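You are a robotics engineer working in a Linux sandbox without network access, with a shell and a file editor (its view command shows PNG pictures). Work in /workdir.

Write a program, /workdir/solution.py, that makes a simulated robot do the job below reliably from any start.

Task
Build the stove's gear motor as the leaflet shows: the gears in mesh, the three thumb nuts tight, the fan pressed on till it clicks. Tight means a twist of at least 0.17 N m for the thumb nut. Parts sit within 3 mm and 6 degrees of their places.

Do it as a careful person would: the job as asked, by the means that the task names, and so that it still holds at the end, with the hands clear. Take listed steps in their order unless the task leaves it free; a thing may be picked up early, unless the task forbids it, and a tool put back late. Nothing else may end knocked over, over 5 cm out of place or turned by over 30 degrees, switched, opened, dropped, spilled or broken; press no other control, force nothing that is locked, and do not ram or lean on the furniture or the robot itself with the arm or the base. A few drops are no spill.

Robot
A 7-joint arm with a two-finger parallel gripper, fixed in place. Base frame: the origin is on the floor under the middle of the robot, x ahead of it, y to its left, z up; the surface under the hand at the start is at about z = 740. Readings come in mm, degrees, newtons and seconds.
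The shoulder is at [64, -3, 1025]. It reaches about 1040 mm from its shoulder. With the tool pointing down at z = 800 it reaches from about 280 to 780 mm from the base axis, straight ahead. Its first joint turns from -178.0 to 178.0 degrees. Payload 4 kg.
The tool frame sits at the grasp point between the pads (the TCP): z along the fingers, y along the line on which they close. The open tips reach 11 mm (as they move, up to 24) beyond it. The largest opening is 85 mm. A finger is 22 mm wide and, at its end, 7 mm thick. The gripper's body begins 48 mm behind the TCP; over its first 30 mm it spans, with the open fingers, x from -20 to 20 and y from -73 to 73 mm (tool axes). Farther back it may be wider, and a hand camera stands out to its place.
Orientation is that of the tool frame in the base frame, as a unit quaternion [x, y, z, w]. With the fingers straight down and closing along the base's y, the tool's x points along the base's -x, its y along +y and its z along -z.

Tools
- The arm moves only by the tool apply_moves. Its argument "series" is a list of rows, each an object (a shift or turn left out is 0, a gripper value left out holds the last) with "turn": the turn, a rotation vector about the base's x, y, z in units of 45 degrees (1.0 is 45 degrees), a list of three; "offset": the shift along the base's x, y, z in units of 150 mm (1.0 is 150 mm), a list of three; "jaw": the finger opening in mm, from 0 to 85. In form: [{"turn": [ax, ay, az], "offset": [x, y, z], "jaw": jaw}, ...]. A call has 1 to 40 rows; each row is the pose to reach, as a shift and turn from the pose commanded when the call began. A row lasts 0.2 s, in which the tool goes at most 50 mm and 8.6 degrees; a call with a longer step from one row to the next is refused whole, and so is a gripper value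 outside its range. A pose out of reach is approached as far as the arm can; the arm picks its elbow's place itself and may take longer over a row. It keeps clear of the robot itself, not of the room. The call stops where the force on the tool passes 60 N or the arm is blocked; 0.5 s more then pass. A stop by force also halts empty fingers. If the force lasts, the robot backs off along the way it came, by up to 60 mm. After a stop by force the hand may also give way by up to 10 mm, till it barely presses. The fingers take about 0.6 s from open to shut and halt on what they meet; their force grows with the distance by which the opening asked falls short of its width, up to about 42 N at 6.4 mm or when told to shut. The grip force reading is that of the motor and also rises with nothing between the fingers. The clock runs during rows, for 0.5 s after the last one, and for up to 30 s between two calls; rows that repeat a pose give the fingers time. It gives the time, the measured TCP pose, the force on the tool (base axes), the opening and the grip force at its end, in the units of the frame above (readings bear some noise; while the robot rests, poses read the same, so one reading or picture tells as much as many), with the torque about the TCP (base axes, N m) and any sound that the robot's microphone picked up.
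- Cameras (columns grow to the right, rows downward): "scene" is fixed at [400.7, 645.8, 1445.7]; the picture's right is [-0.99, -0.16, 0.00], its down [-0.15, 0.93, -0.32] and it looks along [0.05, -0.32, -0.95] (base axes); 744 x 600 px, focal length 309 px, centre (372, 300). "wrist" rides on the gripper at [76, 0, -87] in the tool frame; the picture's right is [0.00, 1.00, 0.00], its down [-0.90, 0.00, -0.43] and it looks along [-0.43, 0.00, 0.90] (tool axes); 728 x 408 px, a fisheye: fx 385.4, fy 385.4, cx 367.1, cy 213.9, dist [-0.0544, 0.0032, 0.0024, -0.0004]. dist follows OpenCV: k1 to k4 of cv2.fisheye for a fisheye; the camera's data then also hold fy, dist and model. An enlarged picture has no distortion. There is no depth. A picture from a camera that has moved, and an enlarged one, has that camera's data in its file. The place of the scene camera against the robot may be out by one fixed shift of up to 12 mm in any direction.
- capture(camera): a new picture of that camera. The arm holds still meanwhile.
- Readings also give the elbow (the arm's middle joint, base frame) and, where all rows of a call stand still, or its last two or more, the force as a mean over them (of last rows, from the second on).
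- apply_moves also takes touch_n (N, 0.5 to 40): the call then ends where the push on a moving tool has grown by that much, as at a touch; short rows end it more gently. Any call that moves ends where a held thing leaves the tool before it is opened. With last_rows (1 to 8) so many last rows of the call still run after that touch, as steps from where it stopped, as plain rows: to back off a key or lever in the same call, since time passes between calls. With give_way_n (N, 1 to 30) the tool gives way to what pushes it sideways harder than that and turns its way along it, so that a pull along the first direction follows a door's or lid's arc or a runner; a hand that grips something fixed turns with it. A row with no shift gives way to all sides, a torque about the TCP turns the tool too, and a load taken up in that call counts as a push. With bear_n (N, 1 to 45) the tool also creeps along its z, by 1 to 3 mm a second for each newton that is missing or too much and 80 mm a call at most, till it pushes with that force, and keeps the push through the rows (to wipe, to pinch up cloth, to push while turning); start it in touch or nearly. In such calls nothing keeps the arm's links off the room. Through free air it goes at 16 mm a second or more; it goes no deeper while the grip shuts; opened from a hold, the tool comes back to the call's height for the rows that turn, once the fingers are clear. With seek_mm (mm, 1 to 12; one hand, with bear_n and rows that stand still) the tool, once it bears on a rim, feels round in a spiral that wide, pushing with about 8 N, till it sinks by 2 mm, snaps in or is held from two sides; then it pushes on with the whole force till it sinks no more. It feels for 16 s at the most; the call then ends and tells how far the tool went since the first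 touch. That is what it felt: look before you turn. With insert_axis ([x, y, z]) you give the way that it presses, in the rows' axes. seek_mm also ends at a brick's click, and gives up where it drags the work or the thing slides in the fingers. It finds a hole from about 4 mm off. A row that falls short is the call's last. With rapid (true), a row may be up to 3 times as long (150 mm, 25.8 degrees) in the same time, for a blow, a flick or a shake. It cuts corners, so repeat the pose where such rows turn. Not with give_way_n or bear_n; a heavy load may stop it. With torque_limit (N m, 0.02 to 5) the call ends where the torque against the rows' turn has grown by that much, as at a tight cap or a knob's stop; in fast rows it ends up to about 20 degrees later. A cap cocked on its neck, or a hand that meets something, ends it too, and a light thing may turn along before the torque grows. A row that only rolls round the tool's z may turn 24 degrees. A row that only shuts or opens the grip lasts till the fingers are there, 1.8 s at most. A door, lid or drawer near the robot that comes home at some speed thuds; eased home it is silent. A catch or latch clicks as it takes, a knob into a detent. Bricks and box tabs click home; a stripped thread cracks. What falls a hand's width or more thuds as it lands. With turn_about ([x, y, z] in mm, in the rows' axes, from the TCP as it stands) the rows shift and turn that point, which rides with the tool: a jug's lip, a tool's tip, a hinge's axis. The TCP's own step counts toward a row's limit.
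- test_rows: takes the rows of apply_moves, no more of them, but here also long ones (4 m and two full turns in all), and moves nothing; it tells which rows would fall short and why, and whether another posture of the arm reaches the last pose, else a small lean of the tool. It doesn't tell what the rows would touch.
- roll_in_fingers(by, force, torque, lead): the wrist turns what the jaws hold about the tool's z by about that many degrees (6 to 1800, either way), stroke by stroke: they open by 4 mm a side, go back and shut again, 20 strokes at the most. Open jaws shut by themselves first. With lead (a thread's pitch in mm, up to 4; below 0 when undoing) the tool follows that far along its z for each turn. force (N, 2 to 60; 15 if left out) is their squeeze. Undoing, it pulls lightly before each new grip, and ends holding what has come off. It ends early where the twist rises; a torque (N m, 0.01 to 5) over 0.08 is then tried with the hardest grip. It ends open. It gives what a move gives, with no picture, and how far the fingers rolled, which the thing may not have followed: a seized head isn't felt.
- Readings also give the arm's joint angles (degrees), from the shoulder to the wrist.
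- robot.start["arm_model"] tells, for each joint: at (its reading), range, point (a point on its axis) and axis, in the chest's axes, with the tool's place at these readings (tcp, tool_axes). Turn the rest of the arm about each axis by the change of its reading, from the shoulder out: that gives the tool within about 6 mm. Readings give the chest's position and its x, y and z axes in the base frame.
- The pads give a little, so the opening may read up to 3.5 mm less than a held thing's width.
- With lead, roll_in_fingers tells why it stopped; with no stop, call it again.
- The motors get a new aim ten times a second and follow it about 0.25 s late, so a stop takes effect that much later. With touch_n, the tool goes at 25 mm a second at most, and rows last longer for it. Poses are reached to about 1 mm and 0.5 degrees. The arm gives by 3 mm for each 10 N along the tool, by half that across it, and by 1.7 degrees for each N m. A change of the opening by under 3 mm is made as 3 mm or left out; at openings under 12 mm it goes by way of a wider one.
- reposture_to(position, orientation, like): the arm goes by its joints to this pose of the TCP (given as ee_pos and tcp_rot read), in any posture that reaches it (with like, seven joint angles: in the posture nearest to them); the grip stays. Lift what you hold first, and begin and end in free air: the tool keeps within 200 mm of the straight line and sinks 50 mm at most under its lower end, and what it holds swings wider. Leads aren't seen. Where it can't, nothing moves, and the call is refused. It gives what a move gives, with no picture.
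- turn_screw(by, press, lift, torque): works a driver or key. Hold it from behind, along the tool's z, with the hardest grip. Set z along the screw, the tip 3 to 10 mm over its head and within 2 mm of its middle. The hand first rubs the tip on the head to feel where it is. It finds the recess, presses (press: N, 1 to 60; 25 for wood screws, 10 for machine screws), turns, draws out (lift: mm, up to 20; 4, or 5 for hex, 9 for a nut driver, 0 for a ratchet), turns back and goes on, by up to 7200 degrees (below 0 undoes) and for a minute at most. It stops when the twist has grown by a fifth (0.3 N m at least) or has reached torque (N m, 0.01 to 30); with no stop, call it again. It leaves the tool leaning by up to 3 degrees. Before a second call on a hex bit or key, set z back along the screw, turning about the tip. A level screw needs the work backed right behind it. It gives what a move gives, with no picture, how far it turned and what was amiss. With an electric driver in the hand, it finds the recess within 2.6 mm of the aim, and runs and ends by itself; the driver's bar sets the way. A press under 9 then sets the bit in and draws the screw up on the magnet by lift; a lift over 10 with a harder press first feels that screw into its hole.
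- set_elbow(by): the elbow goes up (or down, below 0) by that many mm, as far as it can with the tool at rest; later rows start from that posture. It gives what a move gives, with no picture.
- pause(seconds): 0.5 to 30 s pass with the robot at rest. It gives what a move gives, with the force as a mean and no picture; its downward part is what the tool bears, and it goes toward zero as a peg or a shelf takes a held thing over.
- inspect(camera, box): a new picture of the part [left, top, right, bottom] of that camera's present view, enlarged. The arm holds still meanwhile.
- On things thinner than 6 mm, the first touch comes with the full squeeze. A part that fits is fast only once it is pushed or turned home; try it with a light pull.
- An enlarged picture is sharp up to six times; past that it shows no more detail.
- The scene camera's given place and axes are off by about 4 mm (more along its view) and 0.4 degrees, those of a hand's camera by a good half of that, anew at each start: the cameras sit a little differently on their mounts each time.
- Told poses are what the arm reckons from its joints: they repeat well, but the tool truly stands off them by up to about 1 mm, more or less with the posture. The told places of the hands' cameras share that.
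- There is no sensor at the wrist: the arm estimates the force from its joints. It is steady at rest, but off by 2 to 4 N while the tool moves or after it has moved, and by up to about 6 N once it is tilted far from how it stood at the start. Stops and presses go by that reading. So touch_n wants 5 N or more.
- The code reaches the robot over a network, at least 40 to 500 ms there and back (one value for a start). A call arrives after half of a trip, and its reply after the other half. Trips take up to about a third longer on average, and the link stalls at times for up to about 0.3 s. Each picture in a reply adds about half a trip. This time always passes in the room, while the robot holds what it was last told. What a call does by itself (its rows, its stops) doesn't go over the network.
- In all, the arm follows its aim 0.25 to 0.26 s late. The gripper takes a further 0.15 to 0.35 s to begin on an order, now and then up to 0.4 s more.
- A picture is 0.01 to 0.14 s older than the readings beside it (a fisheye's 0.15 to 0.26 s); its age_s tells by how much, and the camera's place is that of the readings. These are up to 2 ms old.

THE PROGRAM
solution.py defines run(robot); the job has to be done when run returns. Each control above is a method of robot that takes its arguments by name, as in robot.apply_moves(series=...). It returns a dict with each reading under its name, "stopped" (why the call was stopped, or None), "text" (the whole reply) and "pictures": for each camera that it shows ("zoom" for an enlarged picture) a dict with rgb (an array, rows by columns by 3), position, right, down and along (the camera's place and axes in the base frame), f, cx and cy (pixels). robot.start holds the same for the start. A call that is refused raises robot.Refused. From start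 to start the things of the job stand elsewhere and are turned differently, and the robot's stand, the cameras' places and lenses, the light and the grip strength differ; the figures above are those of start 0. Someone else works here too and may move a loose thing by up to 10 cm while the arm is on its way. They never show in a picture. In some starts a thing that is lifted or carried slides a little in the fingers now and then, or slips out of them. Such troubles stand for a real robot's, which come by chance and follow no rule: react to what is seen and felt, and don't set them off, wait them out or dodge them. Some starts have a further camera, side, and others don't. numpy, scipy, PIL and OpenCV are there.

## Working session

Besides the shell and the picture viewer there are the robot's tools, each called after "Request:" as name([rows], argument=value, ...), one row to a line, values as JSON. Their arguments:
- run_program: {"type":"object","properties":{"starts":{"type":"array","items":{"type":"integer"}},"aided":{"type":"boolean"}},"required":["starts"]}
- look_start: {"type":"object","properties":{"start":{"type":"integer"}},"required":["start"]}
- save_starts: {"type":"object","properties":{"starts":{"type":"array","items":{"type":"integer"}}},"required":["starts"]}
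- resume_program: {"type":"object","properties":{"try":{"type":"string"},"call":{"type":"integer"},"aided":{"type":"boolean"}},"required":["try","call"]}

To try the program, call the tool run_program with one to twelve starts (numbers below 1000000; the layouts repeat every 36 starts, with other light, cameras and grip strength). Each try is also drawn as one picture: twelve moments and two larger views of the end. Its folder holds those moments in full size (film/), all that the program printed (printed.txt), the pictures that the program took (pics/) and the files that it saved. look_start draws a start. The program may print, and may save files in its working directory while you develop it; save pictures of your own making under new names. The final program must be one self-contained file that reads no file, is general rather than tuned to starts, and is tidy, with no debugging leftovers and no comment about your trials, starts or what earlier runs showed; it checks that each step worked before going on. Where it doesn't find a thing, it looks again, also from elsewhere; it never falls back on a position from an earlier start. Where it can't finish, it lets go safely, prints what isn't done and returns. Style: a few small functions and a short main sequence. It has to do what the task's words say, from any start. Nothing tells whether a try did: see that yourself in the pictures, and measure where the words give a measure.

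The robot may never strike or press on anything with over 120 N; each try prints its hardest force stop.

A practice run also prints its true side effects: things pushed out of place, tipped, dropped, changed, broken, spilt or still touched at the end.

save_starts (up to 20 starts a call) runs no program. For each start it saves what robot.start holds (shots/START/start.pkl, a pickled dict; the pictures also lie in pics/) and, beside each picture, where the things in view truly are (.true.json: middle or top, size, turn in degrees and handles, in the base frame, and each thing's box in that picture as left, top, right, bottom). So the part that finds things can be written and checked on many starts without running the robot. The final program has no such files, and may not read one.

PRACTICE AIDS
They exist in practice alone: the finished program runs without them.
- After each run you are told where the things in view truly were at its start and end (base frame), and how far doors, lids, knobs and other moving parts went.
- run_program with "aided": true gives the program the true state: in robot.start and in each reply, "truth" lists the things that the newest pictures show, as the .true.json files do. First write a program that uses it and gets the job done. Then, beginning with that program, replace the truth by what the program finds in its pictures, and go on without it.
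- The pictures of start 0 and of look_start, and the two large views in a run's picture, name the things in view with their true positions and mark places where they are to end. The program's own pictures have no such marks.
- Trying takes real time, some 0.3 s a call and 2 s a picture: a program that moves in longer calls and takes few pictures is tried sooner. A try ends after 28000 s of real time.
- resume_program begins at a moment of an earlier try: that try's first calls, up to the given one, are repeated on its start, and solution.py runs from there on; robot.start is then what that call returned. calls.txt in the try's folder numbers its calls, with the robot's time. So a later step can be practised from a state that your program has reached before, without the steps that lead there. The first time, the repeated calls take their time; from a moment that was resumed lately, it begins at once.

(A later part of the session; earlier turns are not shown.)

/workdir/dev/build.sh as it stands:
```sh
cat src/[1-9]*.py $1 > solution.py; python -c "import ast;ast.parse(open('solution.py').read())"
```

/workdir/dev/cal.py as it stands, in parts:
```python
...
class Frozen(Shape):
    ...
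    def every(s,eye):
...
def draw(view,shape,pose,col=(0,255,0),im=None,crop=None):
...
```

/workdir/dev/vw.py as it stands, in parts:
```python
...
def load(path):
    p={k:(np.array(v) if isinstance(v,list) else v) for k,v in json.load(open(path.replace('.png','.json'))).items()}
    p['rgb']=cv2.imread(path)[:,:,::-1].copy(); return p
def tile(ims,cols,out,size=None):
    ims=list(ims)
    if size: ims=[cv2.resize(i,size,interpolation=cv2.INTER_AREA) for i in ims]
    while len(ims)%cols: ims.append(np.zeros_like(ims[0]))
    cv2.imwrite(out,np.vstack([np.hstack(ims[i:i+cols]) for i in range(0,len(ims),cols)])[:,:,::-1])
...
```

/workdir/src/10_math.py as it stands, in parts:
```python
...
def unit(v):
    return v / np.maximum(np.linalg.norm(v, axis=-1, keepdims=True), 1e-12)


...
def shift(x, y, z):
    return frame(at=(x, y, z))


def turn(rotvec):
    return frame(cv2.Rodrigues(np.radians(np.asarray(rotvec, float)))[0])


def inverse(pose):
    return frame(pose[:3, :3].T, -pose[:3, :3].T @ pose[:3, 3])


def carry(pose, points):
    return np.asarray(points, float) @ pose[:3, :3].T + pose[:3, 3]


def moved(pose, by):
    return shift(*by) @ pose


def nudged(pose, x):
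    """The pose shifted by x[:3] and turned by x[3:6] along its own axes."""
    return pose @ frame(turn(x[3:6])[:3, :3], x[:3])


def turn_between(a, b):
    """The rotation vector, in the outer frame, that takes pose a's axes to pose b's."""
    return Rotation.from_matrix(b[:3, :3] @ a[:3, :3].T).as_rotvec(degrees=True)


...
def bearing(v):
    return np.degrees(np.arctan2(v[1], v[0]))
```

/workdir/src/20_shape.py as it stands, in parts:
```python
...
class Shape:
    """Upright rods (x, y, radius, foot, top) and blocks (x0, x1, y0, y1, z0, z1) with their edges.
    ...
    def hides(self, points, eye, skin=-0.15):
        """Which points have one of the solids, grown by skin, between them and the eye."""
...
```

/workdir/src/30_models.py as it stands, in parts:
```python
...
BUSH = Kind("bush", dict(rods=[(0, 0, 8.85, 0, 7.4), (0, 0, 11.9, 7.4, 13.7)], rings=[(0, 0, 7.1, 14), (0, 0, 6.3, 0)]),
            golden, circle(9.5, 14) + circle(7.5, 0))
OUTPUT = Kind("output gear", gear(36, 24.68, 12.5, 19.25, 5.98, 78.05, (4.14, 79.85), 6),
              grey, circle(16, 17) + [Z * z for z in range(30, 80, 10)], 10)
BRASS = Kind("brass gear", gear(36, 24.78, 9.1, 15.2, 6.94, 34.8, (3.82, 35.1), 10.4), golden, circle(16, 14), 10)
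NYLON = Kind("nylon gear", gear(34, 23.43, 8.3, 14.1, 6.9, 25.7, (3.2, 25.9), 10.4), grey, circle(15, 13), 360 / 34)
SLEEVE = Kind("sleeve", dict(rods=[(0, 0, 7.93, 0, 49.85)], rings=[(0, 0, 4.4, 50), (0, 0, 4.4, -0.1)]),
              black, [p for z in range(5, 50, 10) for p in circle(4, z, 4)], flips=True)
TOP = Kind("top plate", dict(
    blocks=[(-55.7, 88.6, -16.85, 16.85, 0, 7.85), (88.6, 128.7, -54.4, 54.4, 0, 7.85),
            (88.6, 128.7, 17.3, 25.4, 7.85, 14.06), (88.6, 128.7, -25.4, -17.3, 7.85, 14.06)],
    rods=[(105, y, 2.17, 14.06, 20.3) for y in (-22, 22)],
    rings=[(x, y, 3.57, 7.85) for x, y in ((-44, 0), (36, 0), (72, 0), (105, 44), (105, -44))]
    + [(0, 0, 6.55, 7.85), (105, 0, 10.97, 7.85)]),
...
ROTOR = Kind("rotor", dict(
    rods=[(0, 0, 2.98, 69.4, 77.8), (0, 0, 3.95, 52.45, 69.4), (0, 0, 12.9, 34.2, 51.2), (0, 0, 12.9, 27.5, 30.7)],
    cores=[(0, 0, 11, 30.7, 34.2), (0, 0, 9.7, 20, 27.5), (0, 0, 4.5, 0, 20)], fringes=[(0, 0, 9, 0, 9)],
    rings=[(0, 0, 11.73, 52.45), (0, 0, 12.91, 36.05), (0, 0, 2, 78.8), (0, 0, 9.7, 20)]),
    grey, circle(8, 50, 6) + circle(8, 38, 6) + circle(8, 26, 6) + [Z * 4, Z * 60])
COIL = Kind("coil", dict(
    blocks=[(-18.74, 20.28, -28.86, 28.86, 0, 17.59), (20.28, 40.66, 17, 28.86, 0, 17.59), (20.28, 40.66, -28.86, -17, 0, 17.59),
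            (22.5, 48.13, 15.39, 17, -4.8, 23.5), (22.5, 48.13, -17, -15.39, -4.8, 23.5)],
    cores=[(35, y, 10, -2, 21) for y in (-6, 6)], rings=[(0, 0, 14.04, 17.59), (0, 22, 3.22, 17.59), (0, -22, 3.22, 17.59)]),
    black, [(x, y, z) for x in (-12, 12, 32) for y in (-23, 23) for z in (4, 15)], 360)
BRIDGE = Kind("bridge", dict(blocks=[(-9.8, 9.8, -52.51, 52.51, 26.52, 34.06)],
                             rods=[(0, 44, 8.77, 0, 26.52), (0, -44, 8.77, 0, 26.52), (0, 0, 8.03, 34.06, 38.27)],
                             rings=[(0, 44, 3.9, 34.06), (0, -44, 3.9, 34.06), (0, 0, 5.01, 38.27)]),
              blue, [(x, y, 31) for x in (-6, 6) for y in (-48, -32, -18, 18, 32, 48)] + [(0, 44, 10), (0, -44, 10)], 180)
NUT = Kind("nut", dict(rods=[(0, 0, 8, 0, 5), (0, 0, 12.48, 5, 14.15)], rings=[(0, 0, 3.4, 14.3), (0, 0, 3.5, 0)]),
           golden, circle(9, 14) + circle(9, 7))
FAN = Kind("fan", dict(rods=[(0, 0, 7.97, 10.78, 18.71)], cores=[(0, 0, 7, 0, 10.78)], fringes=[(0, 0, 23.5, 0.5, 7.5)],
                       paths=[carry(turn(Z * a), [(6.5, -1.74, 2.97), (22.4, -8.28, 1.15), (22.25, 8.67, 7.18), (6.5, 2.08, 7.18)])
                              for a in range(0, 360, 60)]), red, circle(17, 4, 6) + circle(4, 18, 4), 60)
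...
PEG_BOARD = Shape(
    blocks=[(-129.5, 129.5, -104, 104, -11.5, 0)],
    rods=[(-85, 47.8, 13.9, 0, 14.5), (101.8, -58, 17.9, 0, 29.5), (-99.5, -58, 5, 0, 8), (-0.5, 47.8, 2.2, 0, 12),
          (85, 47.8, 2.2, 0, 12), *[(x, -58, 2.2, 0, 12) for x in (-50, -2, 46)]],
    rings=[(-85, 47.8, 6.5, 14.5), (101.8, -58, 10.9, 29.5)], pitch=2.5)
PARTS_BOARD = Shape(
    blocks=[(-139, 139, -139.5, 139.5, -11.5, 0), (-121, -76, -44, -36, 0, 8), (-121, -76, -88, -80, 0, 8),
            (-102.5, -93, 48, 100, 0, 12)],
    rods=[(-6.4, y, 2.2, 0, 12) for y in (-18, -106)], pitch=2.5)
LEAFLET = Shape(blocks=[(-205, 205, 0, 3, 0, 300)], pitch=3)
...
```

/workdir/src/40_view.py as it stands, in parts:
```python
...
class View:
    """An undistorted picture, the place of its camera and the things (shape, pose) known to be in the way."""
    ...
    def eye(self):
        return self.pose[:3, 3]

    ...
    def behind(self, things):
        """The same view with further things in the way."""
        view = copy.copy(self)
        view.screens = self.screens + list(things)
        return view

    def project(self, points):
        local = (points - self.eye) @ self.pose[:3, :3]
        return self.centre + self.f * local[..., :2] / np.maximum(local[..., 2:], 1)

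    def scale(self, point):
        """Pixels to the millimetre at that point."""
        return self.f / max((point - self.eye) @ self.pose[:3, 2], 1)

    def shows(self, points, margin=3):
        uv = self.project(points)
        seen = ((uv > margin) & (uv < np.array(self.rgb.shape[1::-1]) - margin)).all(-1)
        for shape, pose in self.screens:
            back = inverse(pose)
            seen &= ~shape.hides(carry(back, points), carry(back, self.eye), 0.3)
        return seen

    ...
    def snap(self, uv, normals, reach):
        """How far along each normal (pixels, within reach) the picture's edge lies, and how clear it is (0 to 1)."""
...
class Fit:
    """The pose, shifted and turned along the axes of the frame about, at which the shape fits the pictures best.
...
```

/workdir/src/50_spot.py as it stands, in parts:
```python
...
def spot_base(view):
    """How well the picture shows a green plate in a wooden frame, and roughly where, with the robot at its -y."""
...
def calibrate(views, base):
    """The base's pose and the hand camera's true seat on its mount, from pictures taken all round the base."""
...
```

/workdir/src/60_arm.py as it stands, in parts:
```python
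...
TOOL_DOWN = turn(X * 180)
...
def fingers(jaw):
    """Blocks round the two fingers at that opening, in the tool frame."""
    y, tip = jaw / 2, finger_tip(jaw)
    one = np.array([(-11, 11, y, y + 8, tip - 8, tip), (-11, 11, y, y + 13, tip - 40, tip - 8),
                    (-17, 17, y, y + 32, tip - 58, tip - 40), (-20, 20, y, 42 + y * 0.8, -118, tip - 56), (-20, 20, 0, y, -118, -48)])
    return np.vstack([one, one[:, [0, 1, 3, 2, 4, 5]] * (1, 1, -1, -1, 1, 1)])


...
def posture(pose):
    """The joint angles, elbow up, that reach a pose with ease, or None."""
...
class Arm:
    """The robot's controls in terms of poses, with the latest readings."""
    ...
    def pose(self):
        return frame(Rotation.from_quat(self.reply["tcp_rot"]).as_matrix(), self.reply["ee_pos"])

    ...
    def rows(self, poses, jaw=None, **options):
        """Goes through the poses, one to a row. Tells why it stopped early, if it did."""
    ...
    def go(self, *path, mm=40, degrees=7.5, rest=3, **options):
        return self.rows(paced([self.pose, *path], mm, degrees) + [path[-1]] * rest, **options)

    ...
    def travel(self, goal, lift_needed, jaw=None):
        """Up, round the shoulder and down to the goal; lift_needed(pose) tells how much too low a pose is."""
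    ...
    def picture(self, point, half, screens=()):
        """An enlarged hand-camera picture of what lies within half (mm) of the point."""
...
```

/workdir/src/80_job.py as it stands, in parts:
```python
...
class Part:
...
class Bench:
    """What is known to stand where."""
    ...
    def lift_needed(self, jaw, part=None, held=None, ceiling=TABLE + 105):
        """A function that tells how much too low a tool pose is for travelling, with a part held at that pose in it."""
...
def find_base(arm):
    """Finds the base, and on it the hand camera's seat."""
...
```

```bash
cd /workdir; cat runs/013_start3/log.txt | cut -c1-330 | head -64; echo; grep -v "^pick\|above\|sight" runs/013_start12/log.txt | cut -c1-260 | sed -n 9,50p
```

```text
base (471.1 322.2 762.3) -44.88 mount (-0.76 0.86 1.6)
== step 0 bush t 102.30
pick bush lean 0.00 share 0.74 moved (-0.52 0.75 -0.04) tilt 0.02
 sight share 0.34 slid (-0.51 -0.00 -0.01) (0.00 0.00 -0.00) host (0.13 0.43 -0.01 0.00)
  above off (-0.06 -0.12 9.6) F (-0.40 -0.00 -0.70) jaw 24.10 mean force: [-0.48, 0.03, 0.58] | joints allow a turn about the tool's z of: [180.0, -260.0]
  seek off (0.85 1.4 -0.28) F (0.20 -0.10 -0.60) jaw 24.10 mean force: [-1.49, -1.6, 9.91] | joints allow a turn about the tool's z of: [180.0, -260.0] | the tool went since the first touch: [0.9, -1.4, -8.0] | row 10: it sank and bears again, or is held from two sides
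 seated share 0.77 off (0.00 -0.00 -0.34) tilt 0.07
== step 1 output gear t 139.10
pick output gear lean -15.00 share 0.87 moved (0.23 0.59 -0.02) tilt 0.07
 sight share 0.46 slid (-0.12 -0.01 0.01) (0.00 -0.08 -0.47) host (-0.18 0.54 0.00 0.00)
  above off (3.9 0.38 15.2) F (-0.35 0.56 1.8) jaw 11.80 mean force: [0.49, -0.35, -1.74] | joints allow a turn about the tool's z of: [240.0, -220.0]
  seek off (-1.8 0.64 1.4) F (1.5 1.3 2.5) jaw 11.50 mean force: [1.92, -1.52, 5.59] | joints allow a turn about the tool's z of: [240.0, -230.0] | the tool went since the first touch: [-1.4, -1.5, 0.5] | row 10: it sank and bears again, or is held from two sides
 seated share 0.79 off (0.02 0.05 -0.91) tilt 0.19
== step 2 brass gear t 186.20
pick brass gear lean 0.00 share 0.77 moved (0.04 0.01 -0.06) tilt 0.48
 sight share 0.46 slid (-0.69 -0.00 -0.01) (-0.00 0.02 -0.27) host (0.06 0.07 -0.02 0.00)
  above off (0.11 -0.41 44.7) F (-0.01 -0.41 0.90) jaw 13.70 mean force: [0.03, 0.36, -0.83] | joints allow a turn about the tool's z of: [170.0, -270.0]
  seek off (0.10 1.3 7.1) F (-0.26 2.1 -0.21) jaw 13.70 mean force: [-0.74, -2.14, 4.83] | joints allow a turn about the tool's z of: [170.0, -270.0] | the tool went since the first touch: [-0.7, -0.3, -0.9] | row 10: it sank and bears again, or is held from two sides
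  twist off (0.67 1.2 6.6) F (-1.9 2.9 -8.3) jaw 13.70 joints allow a turn about the tool's z of: [170.0, -270.0]
 seated share 0.81 off (-0.02 0.05 -0.20) tilt 0.05
== step 3 nylon gear t 234.20
pick nylon gear lean 0.00 share 0.70 moved (-0.27 0.60 -0.05) tilt 0.43
 sight share 0.38 slid (-0.15 -0.00 -0.01) (0.00 -0.01 0.13) host (0.09 0.22 -0.02 0.00)
  above off (-0.02 -0.22 35.5) F (-0.03 -0.94 -0.40) jaw 14.10 mean force: [-0.51, 0.7, 0.44] | joints allow a turn about the tool's z of: [220.0, -220.0]
  seek off (-0.24 1.3 0.16) F (0.29 -1.1 0.70) jaw 14.10 mean force: [0.53, -0.84, 6.33] | joints allow a turn about the tool's z of: [220.0, -220.0] | the tool went since the first touch: [-0.3, -0.3, 0.0] | row 10: it sank and bears again, or is held from two sides
 seated share 0.62 off (0.02 -0.01 0.32) tilt 0.10
== step 4 sleeve t 280.40
pick sleeve lean 0.00 share 0.83 moved (0.11 0.25 -0.04) tilt 0.08
 sight share 0.31 slid (-0.58 -0.00 -0.01) (0.00 -0.02 0.00) host (-0.25 0.49 0.01 0.00)
  above off (-0.31 -0.19 69.8) F (-1.1 0.20 -0.40) jaw 15.90 mean force: [-1.14, -0.2, 0.34] | joints allow a turn about the tool's z of: [180.0, -260.0]
  seek off (1.00 1.4 1.5) F (-0.60 -0.00 0.20) jaw 15.90 mean force: [0.39, -1.92, 5.08] | joints allow a turn about the tool's z of: [180.0, -260.0] | the tool went since the first touch: [0.3, -0.6, -0.1] | row 10: it sank and bears again, or is held from two sides
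 seated share 0.82 off (-0.01 0.01 -0.34) tilt 0.03
== step 5 sleeve t 325.60
pick sleeve lean 0.00 share 0.81 moved (0.28 -0.00 -0.04) tilt 0.08
 sight share 0.22 slid (0.01 0.00 -0.00) (-0.00 0.01 0.00) host (0.10 -0.04 -0.00 -0.00)
  above off (-0.24 0.65 104.7) F (-0.55 0.15 -0.10) jaw 15.50 mean force: [-0.36, -0.38, 0.08] | joints allow a turn about the tool's z of: [200.0, -200.0]
  seek off (0.55 1.2 25.4) F (2.5 0.74 -1.6) jaw 15.50 mean force: [1.99, 0.0, 1.16] | joints allow a turn about the tool's z of: [210.0, -200.0]
  twist off (0.76 0.87 1.6) F (-2.2 1.8 -10.0) jaw 15.50 joints allow a turn about the tool's z of: [210.0, -210.0]
 seated share 0.75 off (0.05 -0.01 0.31) tilt 0.10
== step 6 sleeve t 373.50
pick sleeve lean 0.00 share 0.80 moved (-0.42 0.96 -0.04) tilt 0.04
 sight share 0.30 slid (-1.0 0.00 -0.02) (0.00 0.02 -0.00) host (-0.13 -0.38 0.00 0.00)
  above off (0.41 -0.28 104.6) F (-1.3 -0.09 -0.70) jaw 15.90 mean force: [-1.14, -0.63, 0.75] | joints allow a turn about the tool's z of: [230.0, -220.0]
  seek off (0.34 0.70 25.2) F (1.1 2.7 -1.5) jaw 15.90 mean force: [1.69, -1.03, 1.17] | joints allow a turn about the tool's z of: [230.0, -220.0]
  twist off (0.69 0.77 1.6) F (-1.2 3.9 -9.9) jaw 15.90 joints allow a turn about the tool's z of: [230.0, -220.0]
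 seated share 0.81 off (-0.02 0.02 0.64) tilt 0.09
== step 7 top plate t 419.40
pick top plate lean -30.00 share 0.78 moved (0.11 0.37 -0.16) tilt 0.67
 sight share 0.52 slid (0.35 -0.02 -0.03) (0.00 -0.05 -0.18) host (0.20 -0.29 -0.00 -0.00)
  above off (27.2 0.11 46.0) F (-1.6 -0.56 0.46) jaw 34.00 mean force: [-0.36, 1.22, -1.23] | joints allow a turn about the tool's z of: [140.0, -310.0]
  seek off (0.72 0.02 1.5) F (0.45 1.1 -1.6) jaw 34.00 mean force: [-1.1, -0.14, 1.81] | joints allow a turn about the tool's z of: [130.0, -310.0] | the tool went since the first touch: [-0.2, -0.2, -37.3] | row 10: it sank and bears again, or is held from two sides
 seated share 0.61 off (-0.05 -0.17 -0.00) tilt 0.11
== step 8 rotor t 460.30
pick rotor lean 0.00 share 0.81 moved (-0.17 0.08 -0.03) tilt 0.10
 sight share 0.44 slid (0.24 -0.00 -0.00) (0.00 0.01 0.00) host (-0.17 0.33 0.01 -0.00)
  above off (0.10 -0.39 42.3) F (-0.01 -0.00 1.8) jaw 25.90 mean force: [-0.04, -0.11, -1.76] | joints allow a turn about the tool's z of: [230.0, -200.0]
  seek off (-1.7 2.8 2.0) F (5.9 -3.7 -6.4) jaw 25.90 mean force: [-0.34, 0.92, 6.11] | joints allow a turn about the tool's z of: [240.0, -200.0] | the tool went since the first touch: [0.3, -2.9, 0.1]
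 seated share 0.37 off (0.00 0.00 0.74) tilt 0.08
== step 9 coil t 508.60
Traceback (most recent call last):
  File "solution.py", line 1121, in run
    do_step(arm,bench,step)
    ~~~~~~~^^^^^^^^^^^^^^^^
  File "solution.py", line 1066, in do_step

  seek off (3.1 -0.74 35.3) F (1.1 0.09 1.1) jaw 14.00 mean force: [1.46, 0.09, 4.44] | joints allow a turn about the tool's z of: [150.0, -280.0] | the tool went since the first touch: [-1.6, 0.2, -15.7] | row 10: it sank and bears again, or is held from two 
  twist off (2.5 -0.87 33.9) F (-3.0 0.66 -7.2) jaw 14.00 joints allow a turn about the tool's z of: [150.0, -280.0]
 seated share 0.52 off (-0.01 -0.01 1.4) tilt 0.10
== step 3 nylon gear t 230.70
  seek off (-0.57 0.51 2.4) F (1.4 -1.6 -0.51) jaw 14.00 mean force: [-0.22, 0.37, 3.63] | joints allow a turn about the tool's z of: [210.0, -200.0] | the tool went since the first touch: [-0.4, -0.8, -28.4] | row 10: it sank and bears again, or is held from 
  twist off (0.41 0.61 2.5) F (-0.06 -0.68 -9.9) jaw 14.00 joints allow a turn about the tool's z of: [210.0, -200.0]
 seated share 0.40 off (-0.00 -0.01 2.1) tilt 0.10
== step 4 sleeve t 269.60
  seek off (1.1 0.71 1.2) F (1.6 -0.41 0.20) jaw 15.80 mean force: [1.36, -0.55, 4.75] | joints allow a turn about the tool's z of: [170.0, -250.0] | the tool went since the first touch: [0.8, -0.6, 0.0] | row 10: it sank and bears again, or is held from two s
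 seated share 0.41 off (0.00 -0.00 0.36) tilt 0.10
== step 5 sleeve t 306.60
  seek off (0.40 0.22 23.7) F (1.7 -0.18 -0.09) jaw 15.50 mean force: [1.58, 0.73, -0.09] | joints allow a turn about the tool's z of: [200.0, -190.0]
  twist off (0.87 0.42 1.5) F (0.32 -0.41 -9.1) jaw 15.50 joints allow a turn about the tool's z of: [200.0, -190.0]
 seated share 0.30 off (0.01 -0.00 1.6) tilt 0.09
== step 6 sleeve t 353.60
  seek off (0.52 -0.56 24.4) F (1.2 0.63 0.20) jaw 15.50 mean force: [1.49, 0.32, -0.21] | joints allow a turn about the tool's z of: [230.0, -190.0]
  twist off (1.1 -0.25 1.7) F (-0.64 1.2 -9.3) jaw 15.50 joints allow a turn about the tool's z of: [230.0, -190.0]
 seated share 0.72 off (-0.03 -0.00 -0.13) tilt 0.08
== step 7 top plate t 401.50
  seek off (10.0 0.52 22.0) F (2.3 -2.3 1.1) jaw 33.80 mean force: [1.15, -0.41, 1.95] | joints allow a turn about the tool's z of: [130.0, -290.0] | the tool went since the first touch: [0.3, -1.0, -16.0] | row 10: it sank and bears again, or is held from two
  twist off (9.8 0.58 21.5) F (2.5 1.0 -7.1) jaw 33.80 mean force: [-0.26, 0.14, 7.74] | joints allow a turn about the tool's z of: [130.0, -290.0]
 seated share 0.13 off (-0.01 0.04 0.97) tilt 0.09
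== step 8 rotor t 440.50
  seek off (0.53 1.7 18.1) F (1.3 -5.6 -7.0) jaw 25.60 mean force: [1.06, 0.26, 5.41] | joints allow a turn about the tool's z of: [220.0, -180.0] | the tool went since the first touch: [0.3, -0.7, -1.6]
  twist off (0.60 1.9 17.7) F (3.1 -5.0 -8.3) jaw 25.60 joints allow a turn about the tool's z of: [220.0, -180.0]
 seated share 0.22 off (0.00 0.00 -0.41) tilt 0.10
== step 9 coil t 492.50
  seek off (-2.8 0.66 29.6) F (0.62 1.3 -3.4) jaw 58.00 mean force: [2.21, -1.23, 2.85] | joints allow a turn about the tool's z of: [130.0, -260.0] | the tool went since the first touch: [-0.6, -0.6, -1.8]
  twist off (-2.6 0.39 29.2) F (0.77 0.68 -5.5) jaw 58.00 mean force: [0.16, -1.73, 5.31] | joints allow a turn about the tool's z of: [130.0, -260.0]
 seated share 0.20 off (-0.00 0.00 0.70) tilt 0.11
== step 10 bridge t 543.80
 SPARE)), grip.width + SPARE)
    ~~~~~~~~~~^^^^^^^^^^^^^^^^^^^^^^^^^^^^^^^^^^^^^^^^^^^^^^^^^^^^^^^^^^^^^^^^^^^^^^^^^^^^^^^^^^^^^^^^^^^^^^^^^^^^
  File "solution.py", line 784, in travel
    raise Trouble(f"the arm did not get there ({stopped})")
<run_path>.Trouble: the arm did not get there (None)
```

```bash
cd /workdir; cat > dev/ds.py <<'E'
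exec(open('dev/cal.py').read())
for f in sorted(glob.glob('src/[3-9]*.py')): exec(open(f).read())
import pickle,time
cv2.setNumThreads(1)
def log(*a): pass
def shot(*a,**k): pass
def mk(d,jaw=85):
    v=View.__new__(View); v.__dict__.update(d); v.rgb=cv2.imdecode(d['rgb'],1); v.blurs={}; v.screens=[(Shape(blocks=fingers(jaw),pitch=50),v.tool)]; return v
def dataset(run,fresh=False):
    D=pickle.load(open(f'runs/{run}/data.pkl','rb'))
    D['cal']=[mk(v) for v in D['cal']]; D['survey']=[mk(v) for v in D['survey']]
    if os.path.exists(f'runs/{run}/cal.pkl') and not fresh: D['base'],D['mount']=pickle.load(open(f'runs/{run}/cal.pkl','rb'))
    else:
        for v in D['cal']: v.pose=v.told
        D['base'],D['mount']=calibrate(D['cal'],spot_base(D['cal'][0])[1]); pickle.dump((D['base'],D['mount']),open(f'runs/{run}/cal.pkl','wb'))
    for v in D['survey']+D['cal']: v.pose=v.told@D['mount']
    return D
def shots(run,mount=None):
    S=pickle.load(open(f'runs/{run}/shots.pkl','rb'))
    for s in S:
        s['view']=mk(s['view'],s['jaw']); s['kind']=KN[s['kind']]
        if mount is not None: s['view'].pose=s['view'].told@mount
    return S
def bench_of(s):
    b=Bench(s['base']); b.fixtures=list(zip((PEG_BOARD,PARTS_BOARD,LEAFLET),s['fixtures']))
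    b.loose=[Part(KN[n],p) for n,p in s['loose']]; b.fitted=[Part(KN[n],p) for n,p in s['fitted']]; return b
N={'flanged bush':BUSH,'output gear':OUTPUT,'brass gear':BRASS,'nylon gear':NYLON,'spacer sleeve':SLEEVE,'top plate':TOP,'motor rotor':ROTOR,'motor coil':COIL,'bearing bridge':BRIDGE,'thumb nut':NUT,'cooling fan':FAN}
KN={k.name:k for k in N.values()}
SETS=(0,2,4,7,10,13,21,22,27,29,31,35)
np.set_printoptions(precision=2,suppress=True,linewidth=200)
E
cat > dev/t13.py <<'E'
exec(open('dev/ds.py').read())
M=[]
for r in sorted(glob.glob('runs/01[1-3]*')):
    D=dataset(r[5:]); M.append([D['base'][2,3],*D['mount'][:3,3],*turn_between(np.eye(4),D['mount'])])
M=np.array(M); print(M.mean(0),M.std(0))
ims=[]
for s in shots('013_start3'):
    if s['tag']=='sight':
        k=s['kind']; v=s['view']; f=Fit([v],k.shape,s['pose'],v.tool@shift(*carry(s['held'],s['point'])),(2,.1,.3,.1,.5,2))
        im=(255*(v.rgb/255)**.6).astype('u1')
        ims.append(draw(v,k.shape,f.pose,im=im,crop=500))
tile(ims,3,'view/a.png')
E
python dev/t13.py
```

```text
[762.58  -0.02  -0.23   1.9   -0.04  -0.04  -0.03] [0.56 1.15 1.38 2.22 0.11 0.11 0.09]
```

View /workdir/view/a.png

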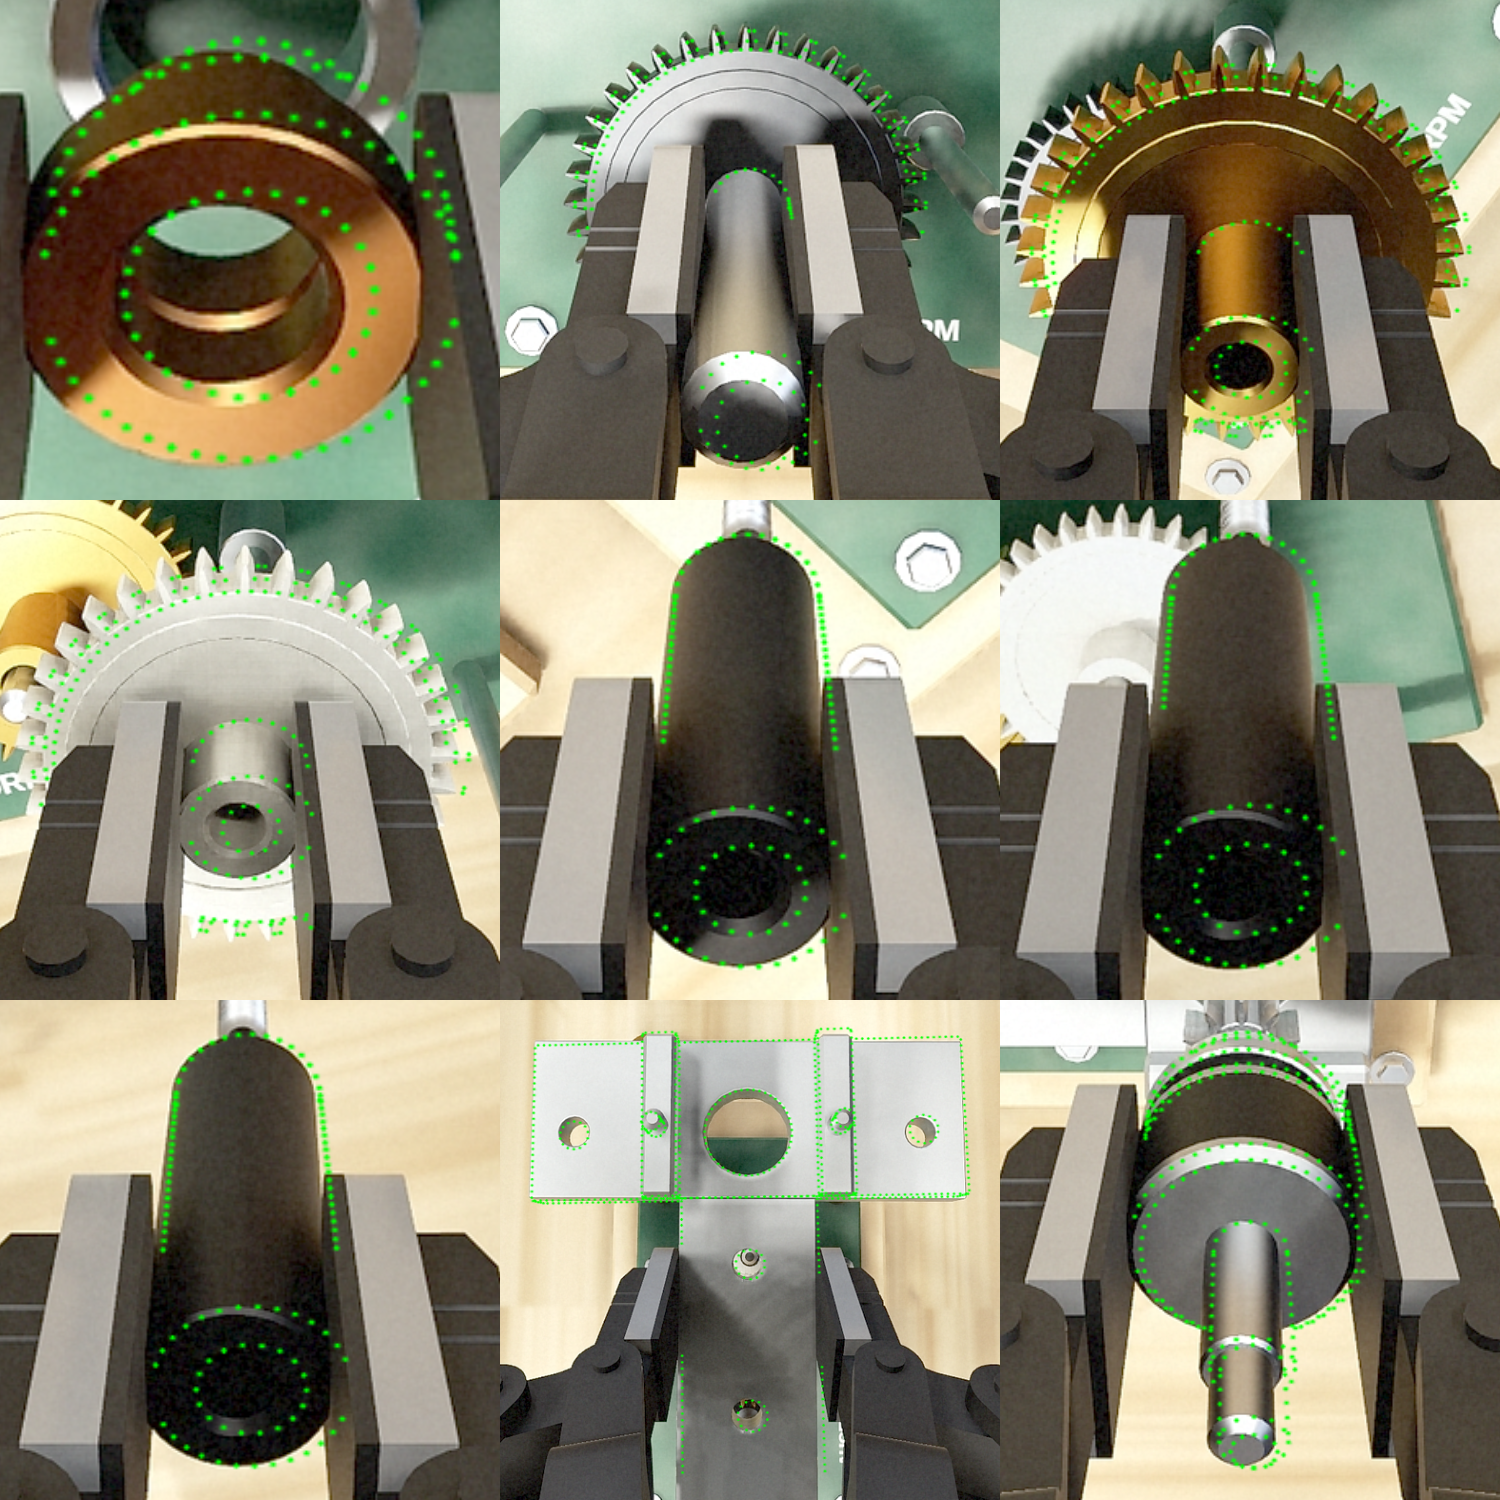

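```bash
cd /workdir; cat > dev/bundle.py <<'E'
exec(open('dev/ds.py').read())
def bundle(instances,make,dims,rounds=((2,1.5,1),(1,.7),(.7,.5),(.5,.4),(.4,.4)),pitch=1.2,dim_sd=2):
    """instances: dicts views, pose, pose_sd(6, along base axes about the foot), mount_sd, view_sd"""
    names=list(dims); d0=np.array([dims[n] for n in names],float); nd=len(names); d=d0.copy()
    mk_=lambda d,c=None: Frozen(c,pitch=pitch,**make(type('D',(),dict(zip(names,d)))))
    for I in instances:
        I['sd']=np.r_[I['pose_sd'],I.get('mount_sd',[1e-3]*6),[I.get('view_sd',.3)]*(3*len(I['views']))]; I['x']=np.zeros(len(I['sd'])); I['cams']=[v.pose.copy() for v in I['views']]
    def P(I,x): a=shift(*I['pose'][:3,3]); return nudged(a,x[:6])@inverse(a)@I['pose']
    def cams(I,x):
        for i,v in enumerate(I['views']): v.pose=shift(*x[12+3*i:15+3*i])@nudged(I['cams'][i],x[6:12])
    for reaches in rounds:
        H=np.eye(nd)/dim_sd**2; g=(d-d0)/dim_sd**2; shares=[]
        for I in instances:
            x=I['x']; sd=I['sd']
            for n,reach in enumerate(reaches):
                cams(I,x); p0=P(I,x); F=[]
                for v in I['views']:
                    sh=mk_(d); eye=carry(inverse(p0),v.eye); p,t=sh.every(eye); ok=~sh.hides(p,eye)&v.shows(carry(p0,p))
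                    uv=v.project(carry(p0,p[ok])); nn=unit(v.project(carry(p0,p[ok]+.1*t[ok]))-uv)[:,::-1]*(1,-1); sc=v.scale(p0[:3,3])
                    off,cl=v.snap(uv,nn,max(1.5,reach*sc)); F.append((v,ok,nn/sc,((uv*nn).sum(1)+off)/sc,cl*min(1,sc/5),p[ok],sh.counts,eye))
                def res(x,pts=None):
                    cams(I,x); p=P(I,x)
                    return np.concatenate([(f[0].project(carry(p,f[5] if pts is None else q))*f[2]).sum(1)-f[3] for f,q in zip(F,pts or F)])
                r=res(x); cl=np.concatenate([f[4] for f in F]); J=np.column_stack([(res(x+e)-r)/.01 for e in .01*np.eye(len(x))]); ch=0*x
                for w_ in (.6,.35,.25):
                    w=cl/(1+((r+J@ch)/(w_*reach))**2)**2/(.4+.5*reach)**2; A=J.T*w@J+np.diag(sd**-2.); ch=-np.linalg.solve(A,J.T*w@r+x/sd**2)
                if n==len(reaches)-1:
                    w=cl/(1+((r+J@ch)/(.6*reach))**2)**2/(.4+.5*reach)**2; A=J.T*w@J+np.diag(sd**-2.)
                    K=np.column_stack([(res(x,[mk_(d+e,list(f[6])).every(f[7])[0][f[1]] for f in F])-r)/.01 for e in .01*np.eye(nd)])
                    B=K.T*w@J; gi=J.T*w@r+x/sd**2
                    H+=K.T*w@K-B@np.linalg.solve(A,B.T); g+=K.T*w@r-B@np.linalg.solve(A,gi); I['back']=(A,B)
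                    shares.append((cl*(abs(r+J@ch)<.35)).sum()/max(1,len(cl)))
                x=x+ch
            I['x']=x
        step=-np.linalg.solve(H,g); d=d+step
        for I in instances: A,B=I['back']; I['x']=I['x']-np.linalg.solve(A,B.T@step)
    e=np.sqrt(np.diag(np.linalg.inv(H)))
    print(len(instances),', '.join(f'{n}={v:.2f}({v-v0:+.1f}{"?" if s>.15 else ""})' for n,v,v0,s in zip(names,d,d0,e)),'| share %.2f'%np.mean(shares),flush=True)
    for I in instances:
        cams(I,I['x']); I['fit']=P(I,I['x'])
    return mk_(d)
E
cat > dev/b1.py <<'E'
exec(open('dev/bundle.py').read())
def make(d):
    z=d.z
    return dict(rods=[(0,0,d.ro,z,z+d.rh),(36,0,d.cr,z,z+d.c1),(72,0,d.cr,z,z+d.c2),(36,0,d.pr,z+d.c1,z+d.p1),(72,0,d.pr,z+d.c2,z+d.p2),(-44,0,d.pr,z,z+d.s1),(105,44,d.pr,z,z+d.s2),(105,-44,d.pr,z,z+d.s2)],
     blocks=[(d.x0,d.x1,-d.y,d.y,z-d.th,z)],rings=[(0,0,d.ri,z+d.rh),*[(x,y,d.br,z+d.bh) for x in (d.bx0,d.bx1) for y in (-d.by,d.by)]])
dims=dict(z=0,ro=12.8,ri=9.4,rh=9.1,cr=5.8,c1=15.3,c2=24.3,pr=2.85,p1=56.6,p2=56.6,s1=66.3,s2=101.3,x0=-57.4,x1=129.8,y=55.6,th=5,br=5.6,bh=2.4,bx0=-46,bx1=65.6,by=46)
I=[]
for r in sorted(glob.glob('runs/01[1-3]*')):
    D=dataset(r[5:]); b=shift(*D['base'][:2,3],762.6)@turn(Z*bearing(D['base'][:3,0]))
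    I.append(dict(views=D['cal'],pose=b,pose_sd=(3,3,.3,.02,.02,1),mount_sd=(2,2,3,.15,.15,.15),view_sd=.3,m0=D['mount']))
sh=bundle(I,make,dims,rounds=((2,1.5,1),(1,.7),(.7,.5),(.5,.5),(.5,.4),(.4,.4),(.4,.4)))
M=np.array([[*(m:=nudged(i['m0'],i['x'][6:12]))[:3,3],*turn_between(np.eye(4),m)] for i in I]); print(M.mean(0),M.std(0))
print('play',np.array([i['x'][12:].reshape(-1,3).std(0) for i in I]).mean(0))
E
time python dev/b1.py
```

```text
18 z=-0.71(-0.7?), ro=12.77(-0.0), ri=9.41(+0.0), rh=9.21(+0.1), cr=5.84(+0.0), c1=15.46(+0.2), c2=24.48(+0.2), pr=2.90(+0.1), p1=57.17(+0.6), p2=57.19(+0.6), s1=66.75(+0.4), s2=102.14(+0.8), x0=-57.98(-0.6), x1=130.71(+0.9), y=55.79(+0.2), th=2.71(-2.3), br=5.54(-0.1), bh=2.77(+0.4), bx0=-46.01(-0.0), bx1=65.57(-0.0), by=45.82(-0.2) | share 0.41
[-0.25 -0.27  1.81 -0.01  0.01 -0.01] [1.26 1.49 2.25 0.11 0.13 0.1 ]
play [0.15 0.15 0.14]
real	0m47.148s
user	1m13.001s
sys	0m0.696s
```

```bash
cd /workdir; cat dev/r1.py > dev/r2.py; cat >> dev/r2.py <<'E'
def run(robot):
    arm=Arm(robot); truth=robot.start['truth']; bench=find_base(arm); log('base',bench.base[:3,3],'mount',arm.mount[:3,3])
    C=np.array([t['centre'][:2] for t in truth if t['name'] in N]); tp=[t['centre'][:2] for t in truth if t['name']=='top plate']
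    spots=[carry(bench.base,(x,y,0)) for x,y in ((15,-35),(15,35))]
    for x,y in ((-400,-190),(-250,-190),(-100,-190),(36,-190),(36,-130),(180,-190),(320,-190),(36,120),(-300,0),(-200,100)):
        p=carry(bench.base,(x,y,0))
        if np.linalg.norm(C-p[:2],axis=1).min()>60 and all(np.linalg.norm(p[:2]-t)>130 for t in tp): spots.append(p)
    for i,p in enumerate(spots[:7]):
        tool=moved(turn(Z*(bearing(bench.base[:3,0])+(0 if i<2 else 90)))@TOOL_DOWN,(p[0],p[1],800))
        if posture(tool) is None: continue
        arm.travel(moved(tool,Z*70),bench.lift_needed(0),0)
        arm.go(tool,mm=10); r=arm.go(moved(tool,-Z*50),mm=2,touch_n=10); z1=arm.pose[2,3]
        arm.rows([moved(arm.pose,-Z*4)]*4); z2=arm.pose[2,3]; f=arm.reply['wrist_force'][2]
        log('r',np.hypot(*p[:2]),'z',z1,z2,'F',f,'jaw',arm.jaw)
        if i in (0,2): shot('touch',arm.picture(arm.pose[:3,3]-Z*20,60),arm,bench,kind='bush')
        arm.go(moved(tool,Z*70))
    pickle.dump(SHOTS,open('shots.pkl','wb'))
E
sh dev/build.sh dev/r2.py
```

```text
(no output)
```

Request:
run_program(starts=[3,5,23], aided=true)

```text
start 3: the program ran to its end; ended at 142 s after 46 calls; force stops 0; side effects: none; picture: runs/014_start3/film.png
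truly, at the start (base frame, mm): flanged bush middle [194.0, 290.0, 747.0], turned -59.0 degrees; output gear middle [403.0, 693.0, 781.0], turned -1.0 degrees; brass gear middle [386.0, 195.0, 758.0], turned 136.0 degrees; nylon gear middle [89.0, 560.0, 753.0], turned 114.0 degrees; spacer sleeve middle [327.0, 284.0, 765.0], turned 21.0 degrees; spacer sleeve middle [304.0, 228.0, 765.0], turned -69.0 degrees; spacer sleeve middle [363.0, 534.0, 777.0], turned 3.0 degrees; motor rotor middle [312.0, 159.0, 780.0], turned -52.0 degrees; top plate middle [810.0, 162.0, 775.0], turned -45.0 degrees; motor coil middle [883.0, 35.0, 766.0], turned -56.0 degrees; bearing bridge middle [792.0, -123.0, 766.0], turned 19.0 degrees; thumb nut middle [631.0, 12.0, 747.0], turned 81.0 degrees; thumb nut middle [635.0, 234.0, 747.0], turned -164.0 degrees; thumb nut middle [665.0, 169.0, 759.0], turned 180.0 degrees; cooling fan middle [737.0, 89.0, 762.0], turned 159.0 degrees
truly, at the end (base frame, mm): flanged bush middle [194.0, 290.0, 747.0], turned -59.0 degrees; output gear middle [403.0, 693.0, 781.0], turned -1.0 degrees; brass gear middle [386.0, 195.0, 758.0], turned 136.0 degrees; nylon gear middle [89.0, 560.0, 753.0], turned 114.0 degrees; spacer sleeve middle [327.0, 284.0, 765.0], turned 21.0 degrees; spacer sleeve middle [304.0, 228.0, 765.0], turned -69.0 degrees; spacer sleeve middle [363.0, 534.0, 777.0], turned 3.0 degrees; motor rotor middle [312.0, 159.0, 780.0], turned -52.0 degrees; top plate middle [810.0, 162.0, 775.0], turned -45.0 degrees; motor coil middle [883.0, 35.0, 766.0], turned -56.0 degrees; bearing bridge middle [792.0, -123.0, 766.0], turned 19.0 degrees; thumb nut middle [631.0, 12.0, 747.0], turned 81.0 degrees; thumb nut middle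 [635.0, 234.0, 747.0], turned -164.0 degrees; thumb nut middle [665.0, 169.0, 759.0], turned 180.0 degrees; cooling fan middle [737.0, 89.0, 762.0], turned 159.0 degrees; gear motor leaflet middle [720.0, 541.0, 873.0], turned -44.0 degrees

start 5: the program ran to its end; ended at 96 s after 31 calls; force stops 0; side effects: none; picture: runs/014_start5/film.png
truly, at the start (base frame, mm): flanged bush middle [303.0, 349.0, 747.0], turned 174.0 degrees; output gear middle [256.0, 694.0, 781.0], turned 29.0 degrees; brass gear middle [314.0, 526.0, 770.0], turned -60.0 degrees; nylon gear middle [503.0, 533.0, 753.0], turned -150.0 degrees; spacer sleeve middle [416.0, 236.0, 765.0], turned 109.0 degrees; spacer sleeve middle [119.0, 520.0, 765.0], turned -123.0 degrees; spacer sleeve middle [474.0, 594.0, 765.0], turned 45.0 degrees; motor rotor middle [210.0, 486.0, 792.0], turned 26.0 degrees; top plate middle [811.0, 154.0, 775.0], turned -47.0 degrees; motor coil middle [501.0, 66.0, 754.0], turned -43.0 degrees; bearing bridge middle [652.0, 42.0, 766.0], turned -35.0 degrees; thumb nut middle [612.0, -40.0, 747.0], turned 106.0 degrees; thumb nut middle [819.0, -93.0, 747.0], turned 81.0 degrees; thumb nut middle [758.0, -63.0, 759.0], turned 108.0 degrees; cooling fan middle [653.0, -94.0, 750.0], turned -51.0 degrees
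truly, at the end (base frame, mm): flanged bush middle [303.0, 349.0, 747.0], turned 174.0 degrees; output gear middle [256.0, 694.0, 781.0], turned 29.0 degrees; brass gear middle [314.0, 526.0, 770.0], turned -60.0 degrees; nylon gear middle [503.0, 533.0, 753.0], turned -150.0 degrees; spacer sleeve middle [416.0, 236.0, 765.0], turned 109.0 degrees; spacer sleeve middle [119.0, 520.0, 765.0], turned -123.0 degrees; spacer sleeve middle [474.0, 594.0, 765.0], turned 45.0 degrees; motor rotor middle [210.0, 486.0, 792.0], turned 26.0 degrees; top plate middle [811.0, 154.0, 775.0], turned -47.0 degrees; motor coil middle [501.0, 66.0, 754.0], turned -43.0 degrees; bearing bridge middle [652.0, 42.0, 766.0], turned -35.0 degrees; thumb nut middle [819.0, -93.0, 747.0], turned 81.0 degrees; thumb nut middle [758.0, -63.0, 759.0], turned 108.0 degrees; cooling fan middle [653.0, -94.0, 750.0], turned -51.0 degrees; gear motor leaflet middle [761.0, 548.0, 873.0], turned -44.0 degrees; peg board middle [307.0, 513.0, 761.0], turned -45.0 degrees

start 23: the program ran to its end; ended at 110 s after 36 calls; force stops 0; side effects: none; picture: runs/014_start23/film.png
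truly, at the start (base frame, mm): flanged bush middle [502.0, 583.0, 747.0], turned -137.0 degrees; output gear middle [233.0, 500.0, 792.0], turned 161.0 degrees; brass gear middle [317.0, 395.0, 770.0], turned 22.0 degrees; nylon gear middle [462.0, 270.0, 753.0], turned 89.0 degrees; spacer sleeve middle [364.0, 311.0, 765.0], turned 134.0 degrees; spacer sleeve middle [370.0, 236.0, 765.0], turned -15.0 degrees; spacer sleeve middle [561.0, 553.0, 765.0], turned 45.0 degrees; motor rotor middle [559.0, 239.0, 780.0], turned 139.0 degrees; top plate middle [911.0, 177.0, 775.0], turned -55.0 degrees; motor coil middle [499.0, 164.0, 754.0], turned 68.0 degrees; bearing bridge middle [938.0, -32.0, 759.0], turned 133.0 degrees; thumb nut middle [741.0, -106.0, 747.0], turned 85.0 degrees; thumb nut middle [590.0, 129.0, 747.0], turned 166.0 degrees; thumb nut middle [644.0, 189.0, 747.0], turned 86.0 degrees; cooling fan middle [682.0, 74.0, 750.0], turned 164.0 degrees
truly, at the end (base frame, mm): flanged bush middle [502.0, 583.0, 747.0], turned -137.0 degrees; output gear middle [233.0, 500.0, 792.0], turned 161.0 degrees; brass gear middle [317.0, 395.0, 770.0], turned 22.0 degrees; nylon gear middle [462.0, 270.0, 753.0], turned 89.0 degrees; spacer sleeve middle [364.0, 311.0, 765.0], turned 134.0 degrees; spacer sleeve middle [370.0, 236.0, 765.0], turned -15.0 degrees; spacer sleeve middle [561.0, 553.0, 765.0], turned 45.0 degrees; motor rotor middle [559.0, 239.0, 780.0], turned 139.0 degrees; top plate middle [911.0, 177.0, 775.0], turned -55.0 degrees; motor coil middle [499.0, 164.0, 754.0], turned 68.0 degrees; bearing bridge middle [938.0, -32.0, 759.0], turned 133.0 degrees; thumb nut middle [741.0, -106.0, 747.0], turned 85.0 degrees; thumb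 nut middle [590.0, 129.0, 747.0], turned 166.0 degrees; thumb nut middle [644.0, 189.0, 747.0], turned 86.0 degrees; cooling fan middle [682.0, 74.0, 750.0], turned 164.0 degrees; peg board middle [320.0, 514.0, 761.0], turned -34.0 degrees
```

```bash
cd /workdir; cat runs/014*/log.txt
```

```text
base (574.9 357.3 763.2) mount (1.2 1.8 2.8)
r 646.64 z 788.00 787.90 F 6.20 jaw 0.00
r 714.45 z 788.20 788.20 F 4.70 jaw 0.00
r 529.80 z 775.80 775.70 F 7.10 jaw 0.00
r 666.89 z 764.00 764.00 F 6.20 jaw 0.00
r 675.18 z 776.20 776.10 F 5.80 jaw 0.00
base (471.2 322.2 762.4) mount (-0.61 0.78 1.7)
r 539.67 z 787.90 787.80 F 7.00 jaw 0.00
r 608.07 z 788.00 788.00 F 6.70 jaw 0.00
r 472.98 z 764.10 764.00 F 8.70 jaw 0.00
r 397.66 z 763.80 763.80 F 9.70 jaw 0.00
r 468.56 z 764.20 764.10 F 8.90 jaw 0.00
r 565.10 z 764.20 764.20 F 8.00 jaw 0.00
r 695.57 z 764.30 764.20 F 5.70 jaw 0.00
base (505.2 357.1 763.0) mount (-2.1 -1.6 6.3)
r 587.11 z 788.00 788.00 F 8.90 jaw 0.00
r 655.78 z 787.90 787.90 F 6.90 jaw 0.00
r 443.95 z 763.90 763.90 F 10.50 jaw 0.00
r 743.21 z 764.00 764.00 F 7.30 jaw 0.00
```

```bash
cd /workdir
cat > dev/t14.py <<'E'
exec(open('dev/ds.py').read())
ims=[]
for r in ('014_start3','014_start5'):
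    s=shots(r)[0]; v=s['view']; b=s['state']['base'].copy(); b[2,3]=764
    im=draw(v,Shape(blocks=[(-58,130.7,-56,56,-6,0)],rods=[(0,0,12.8,0,7.2),(36,0,5.9,0,13.5)],pitch=3),b)
    im=draw(View.behind(v,[]),Shape(blocks=[(-11,11,-7,7,-14,24)],pitch=3),v.tool,(255,0,0),im) if not v.screens.clear() else 0
    ims.append(im)
tile(ims,2,'view/a.png')
E
python dev/t14.py
```

```text
(no output)
```

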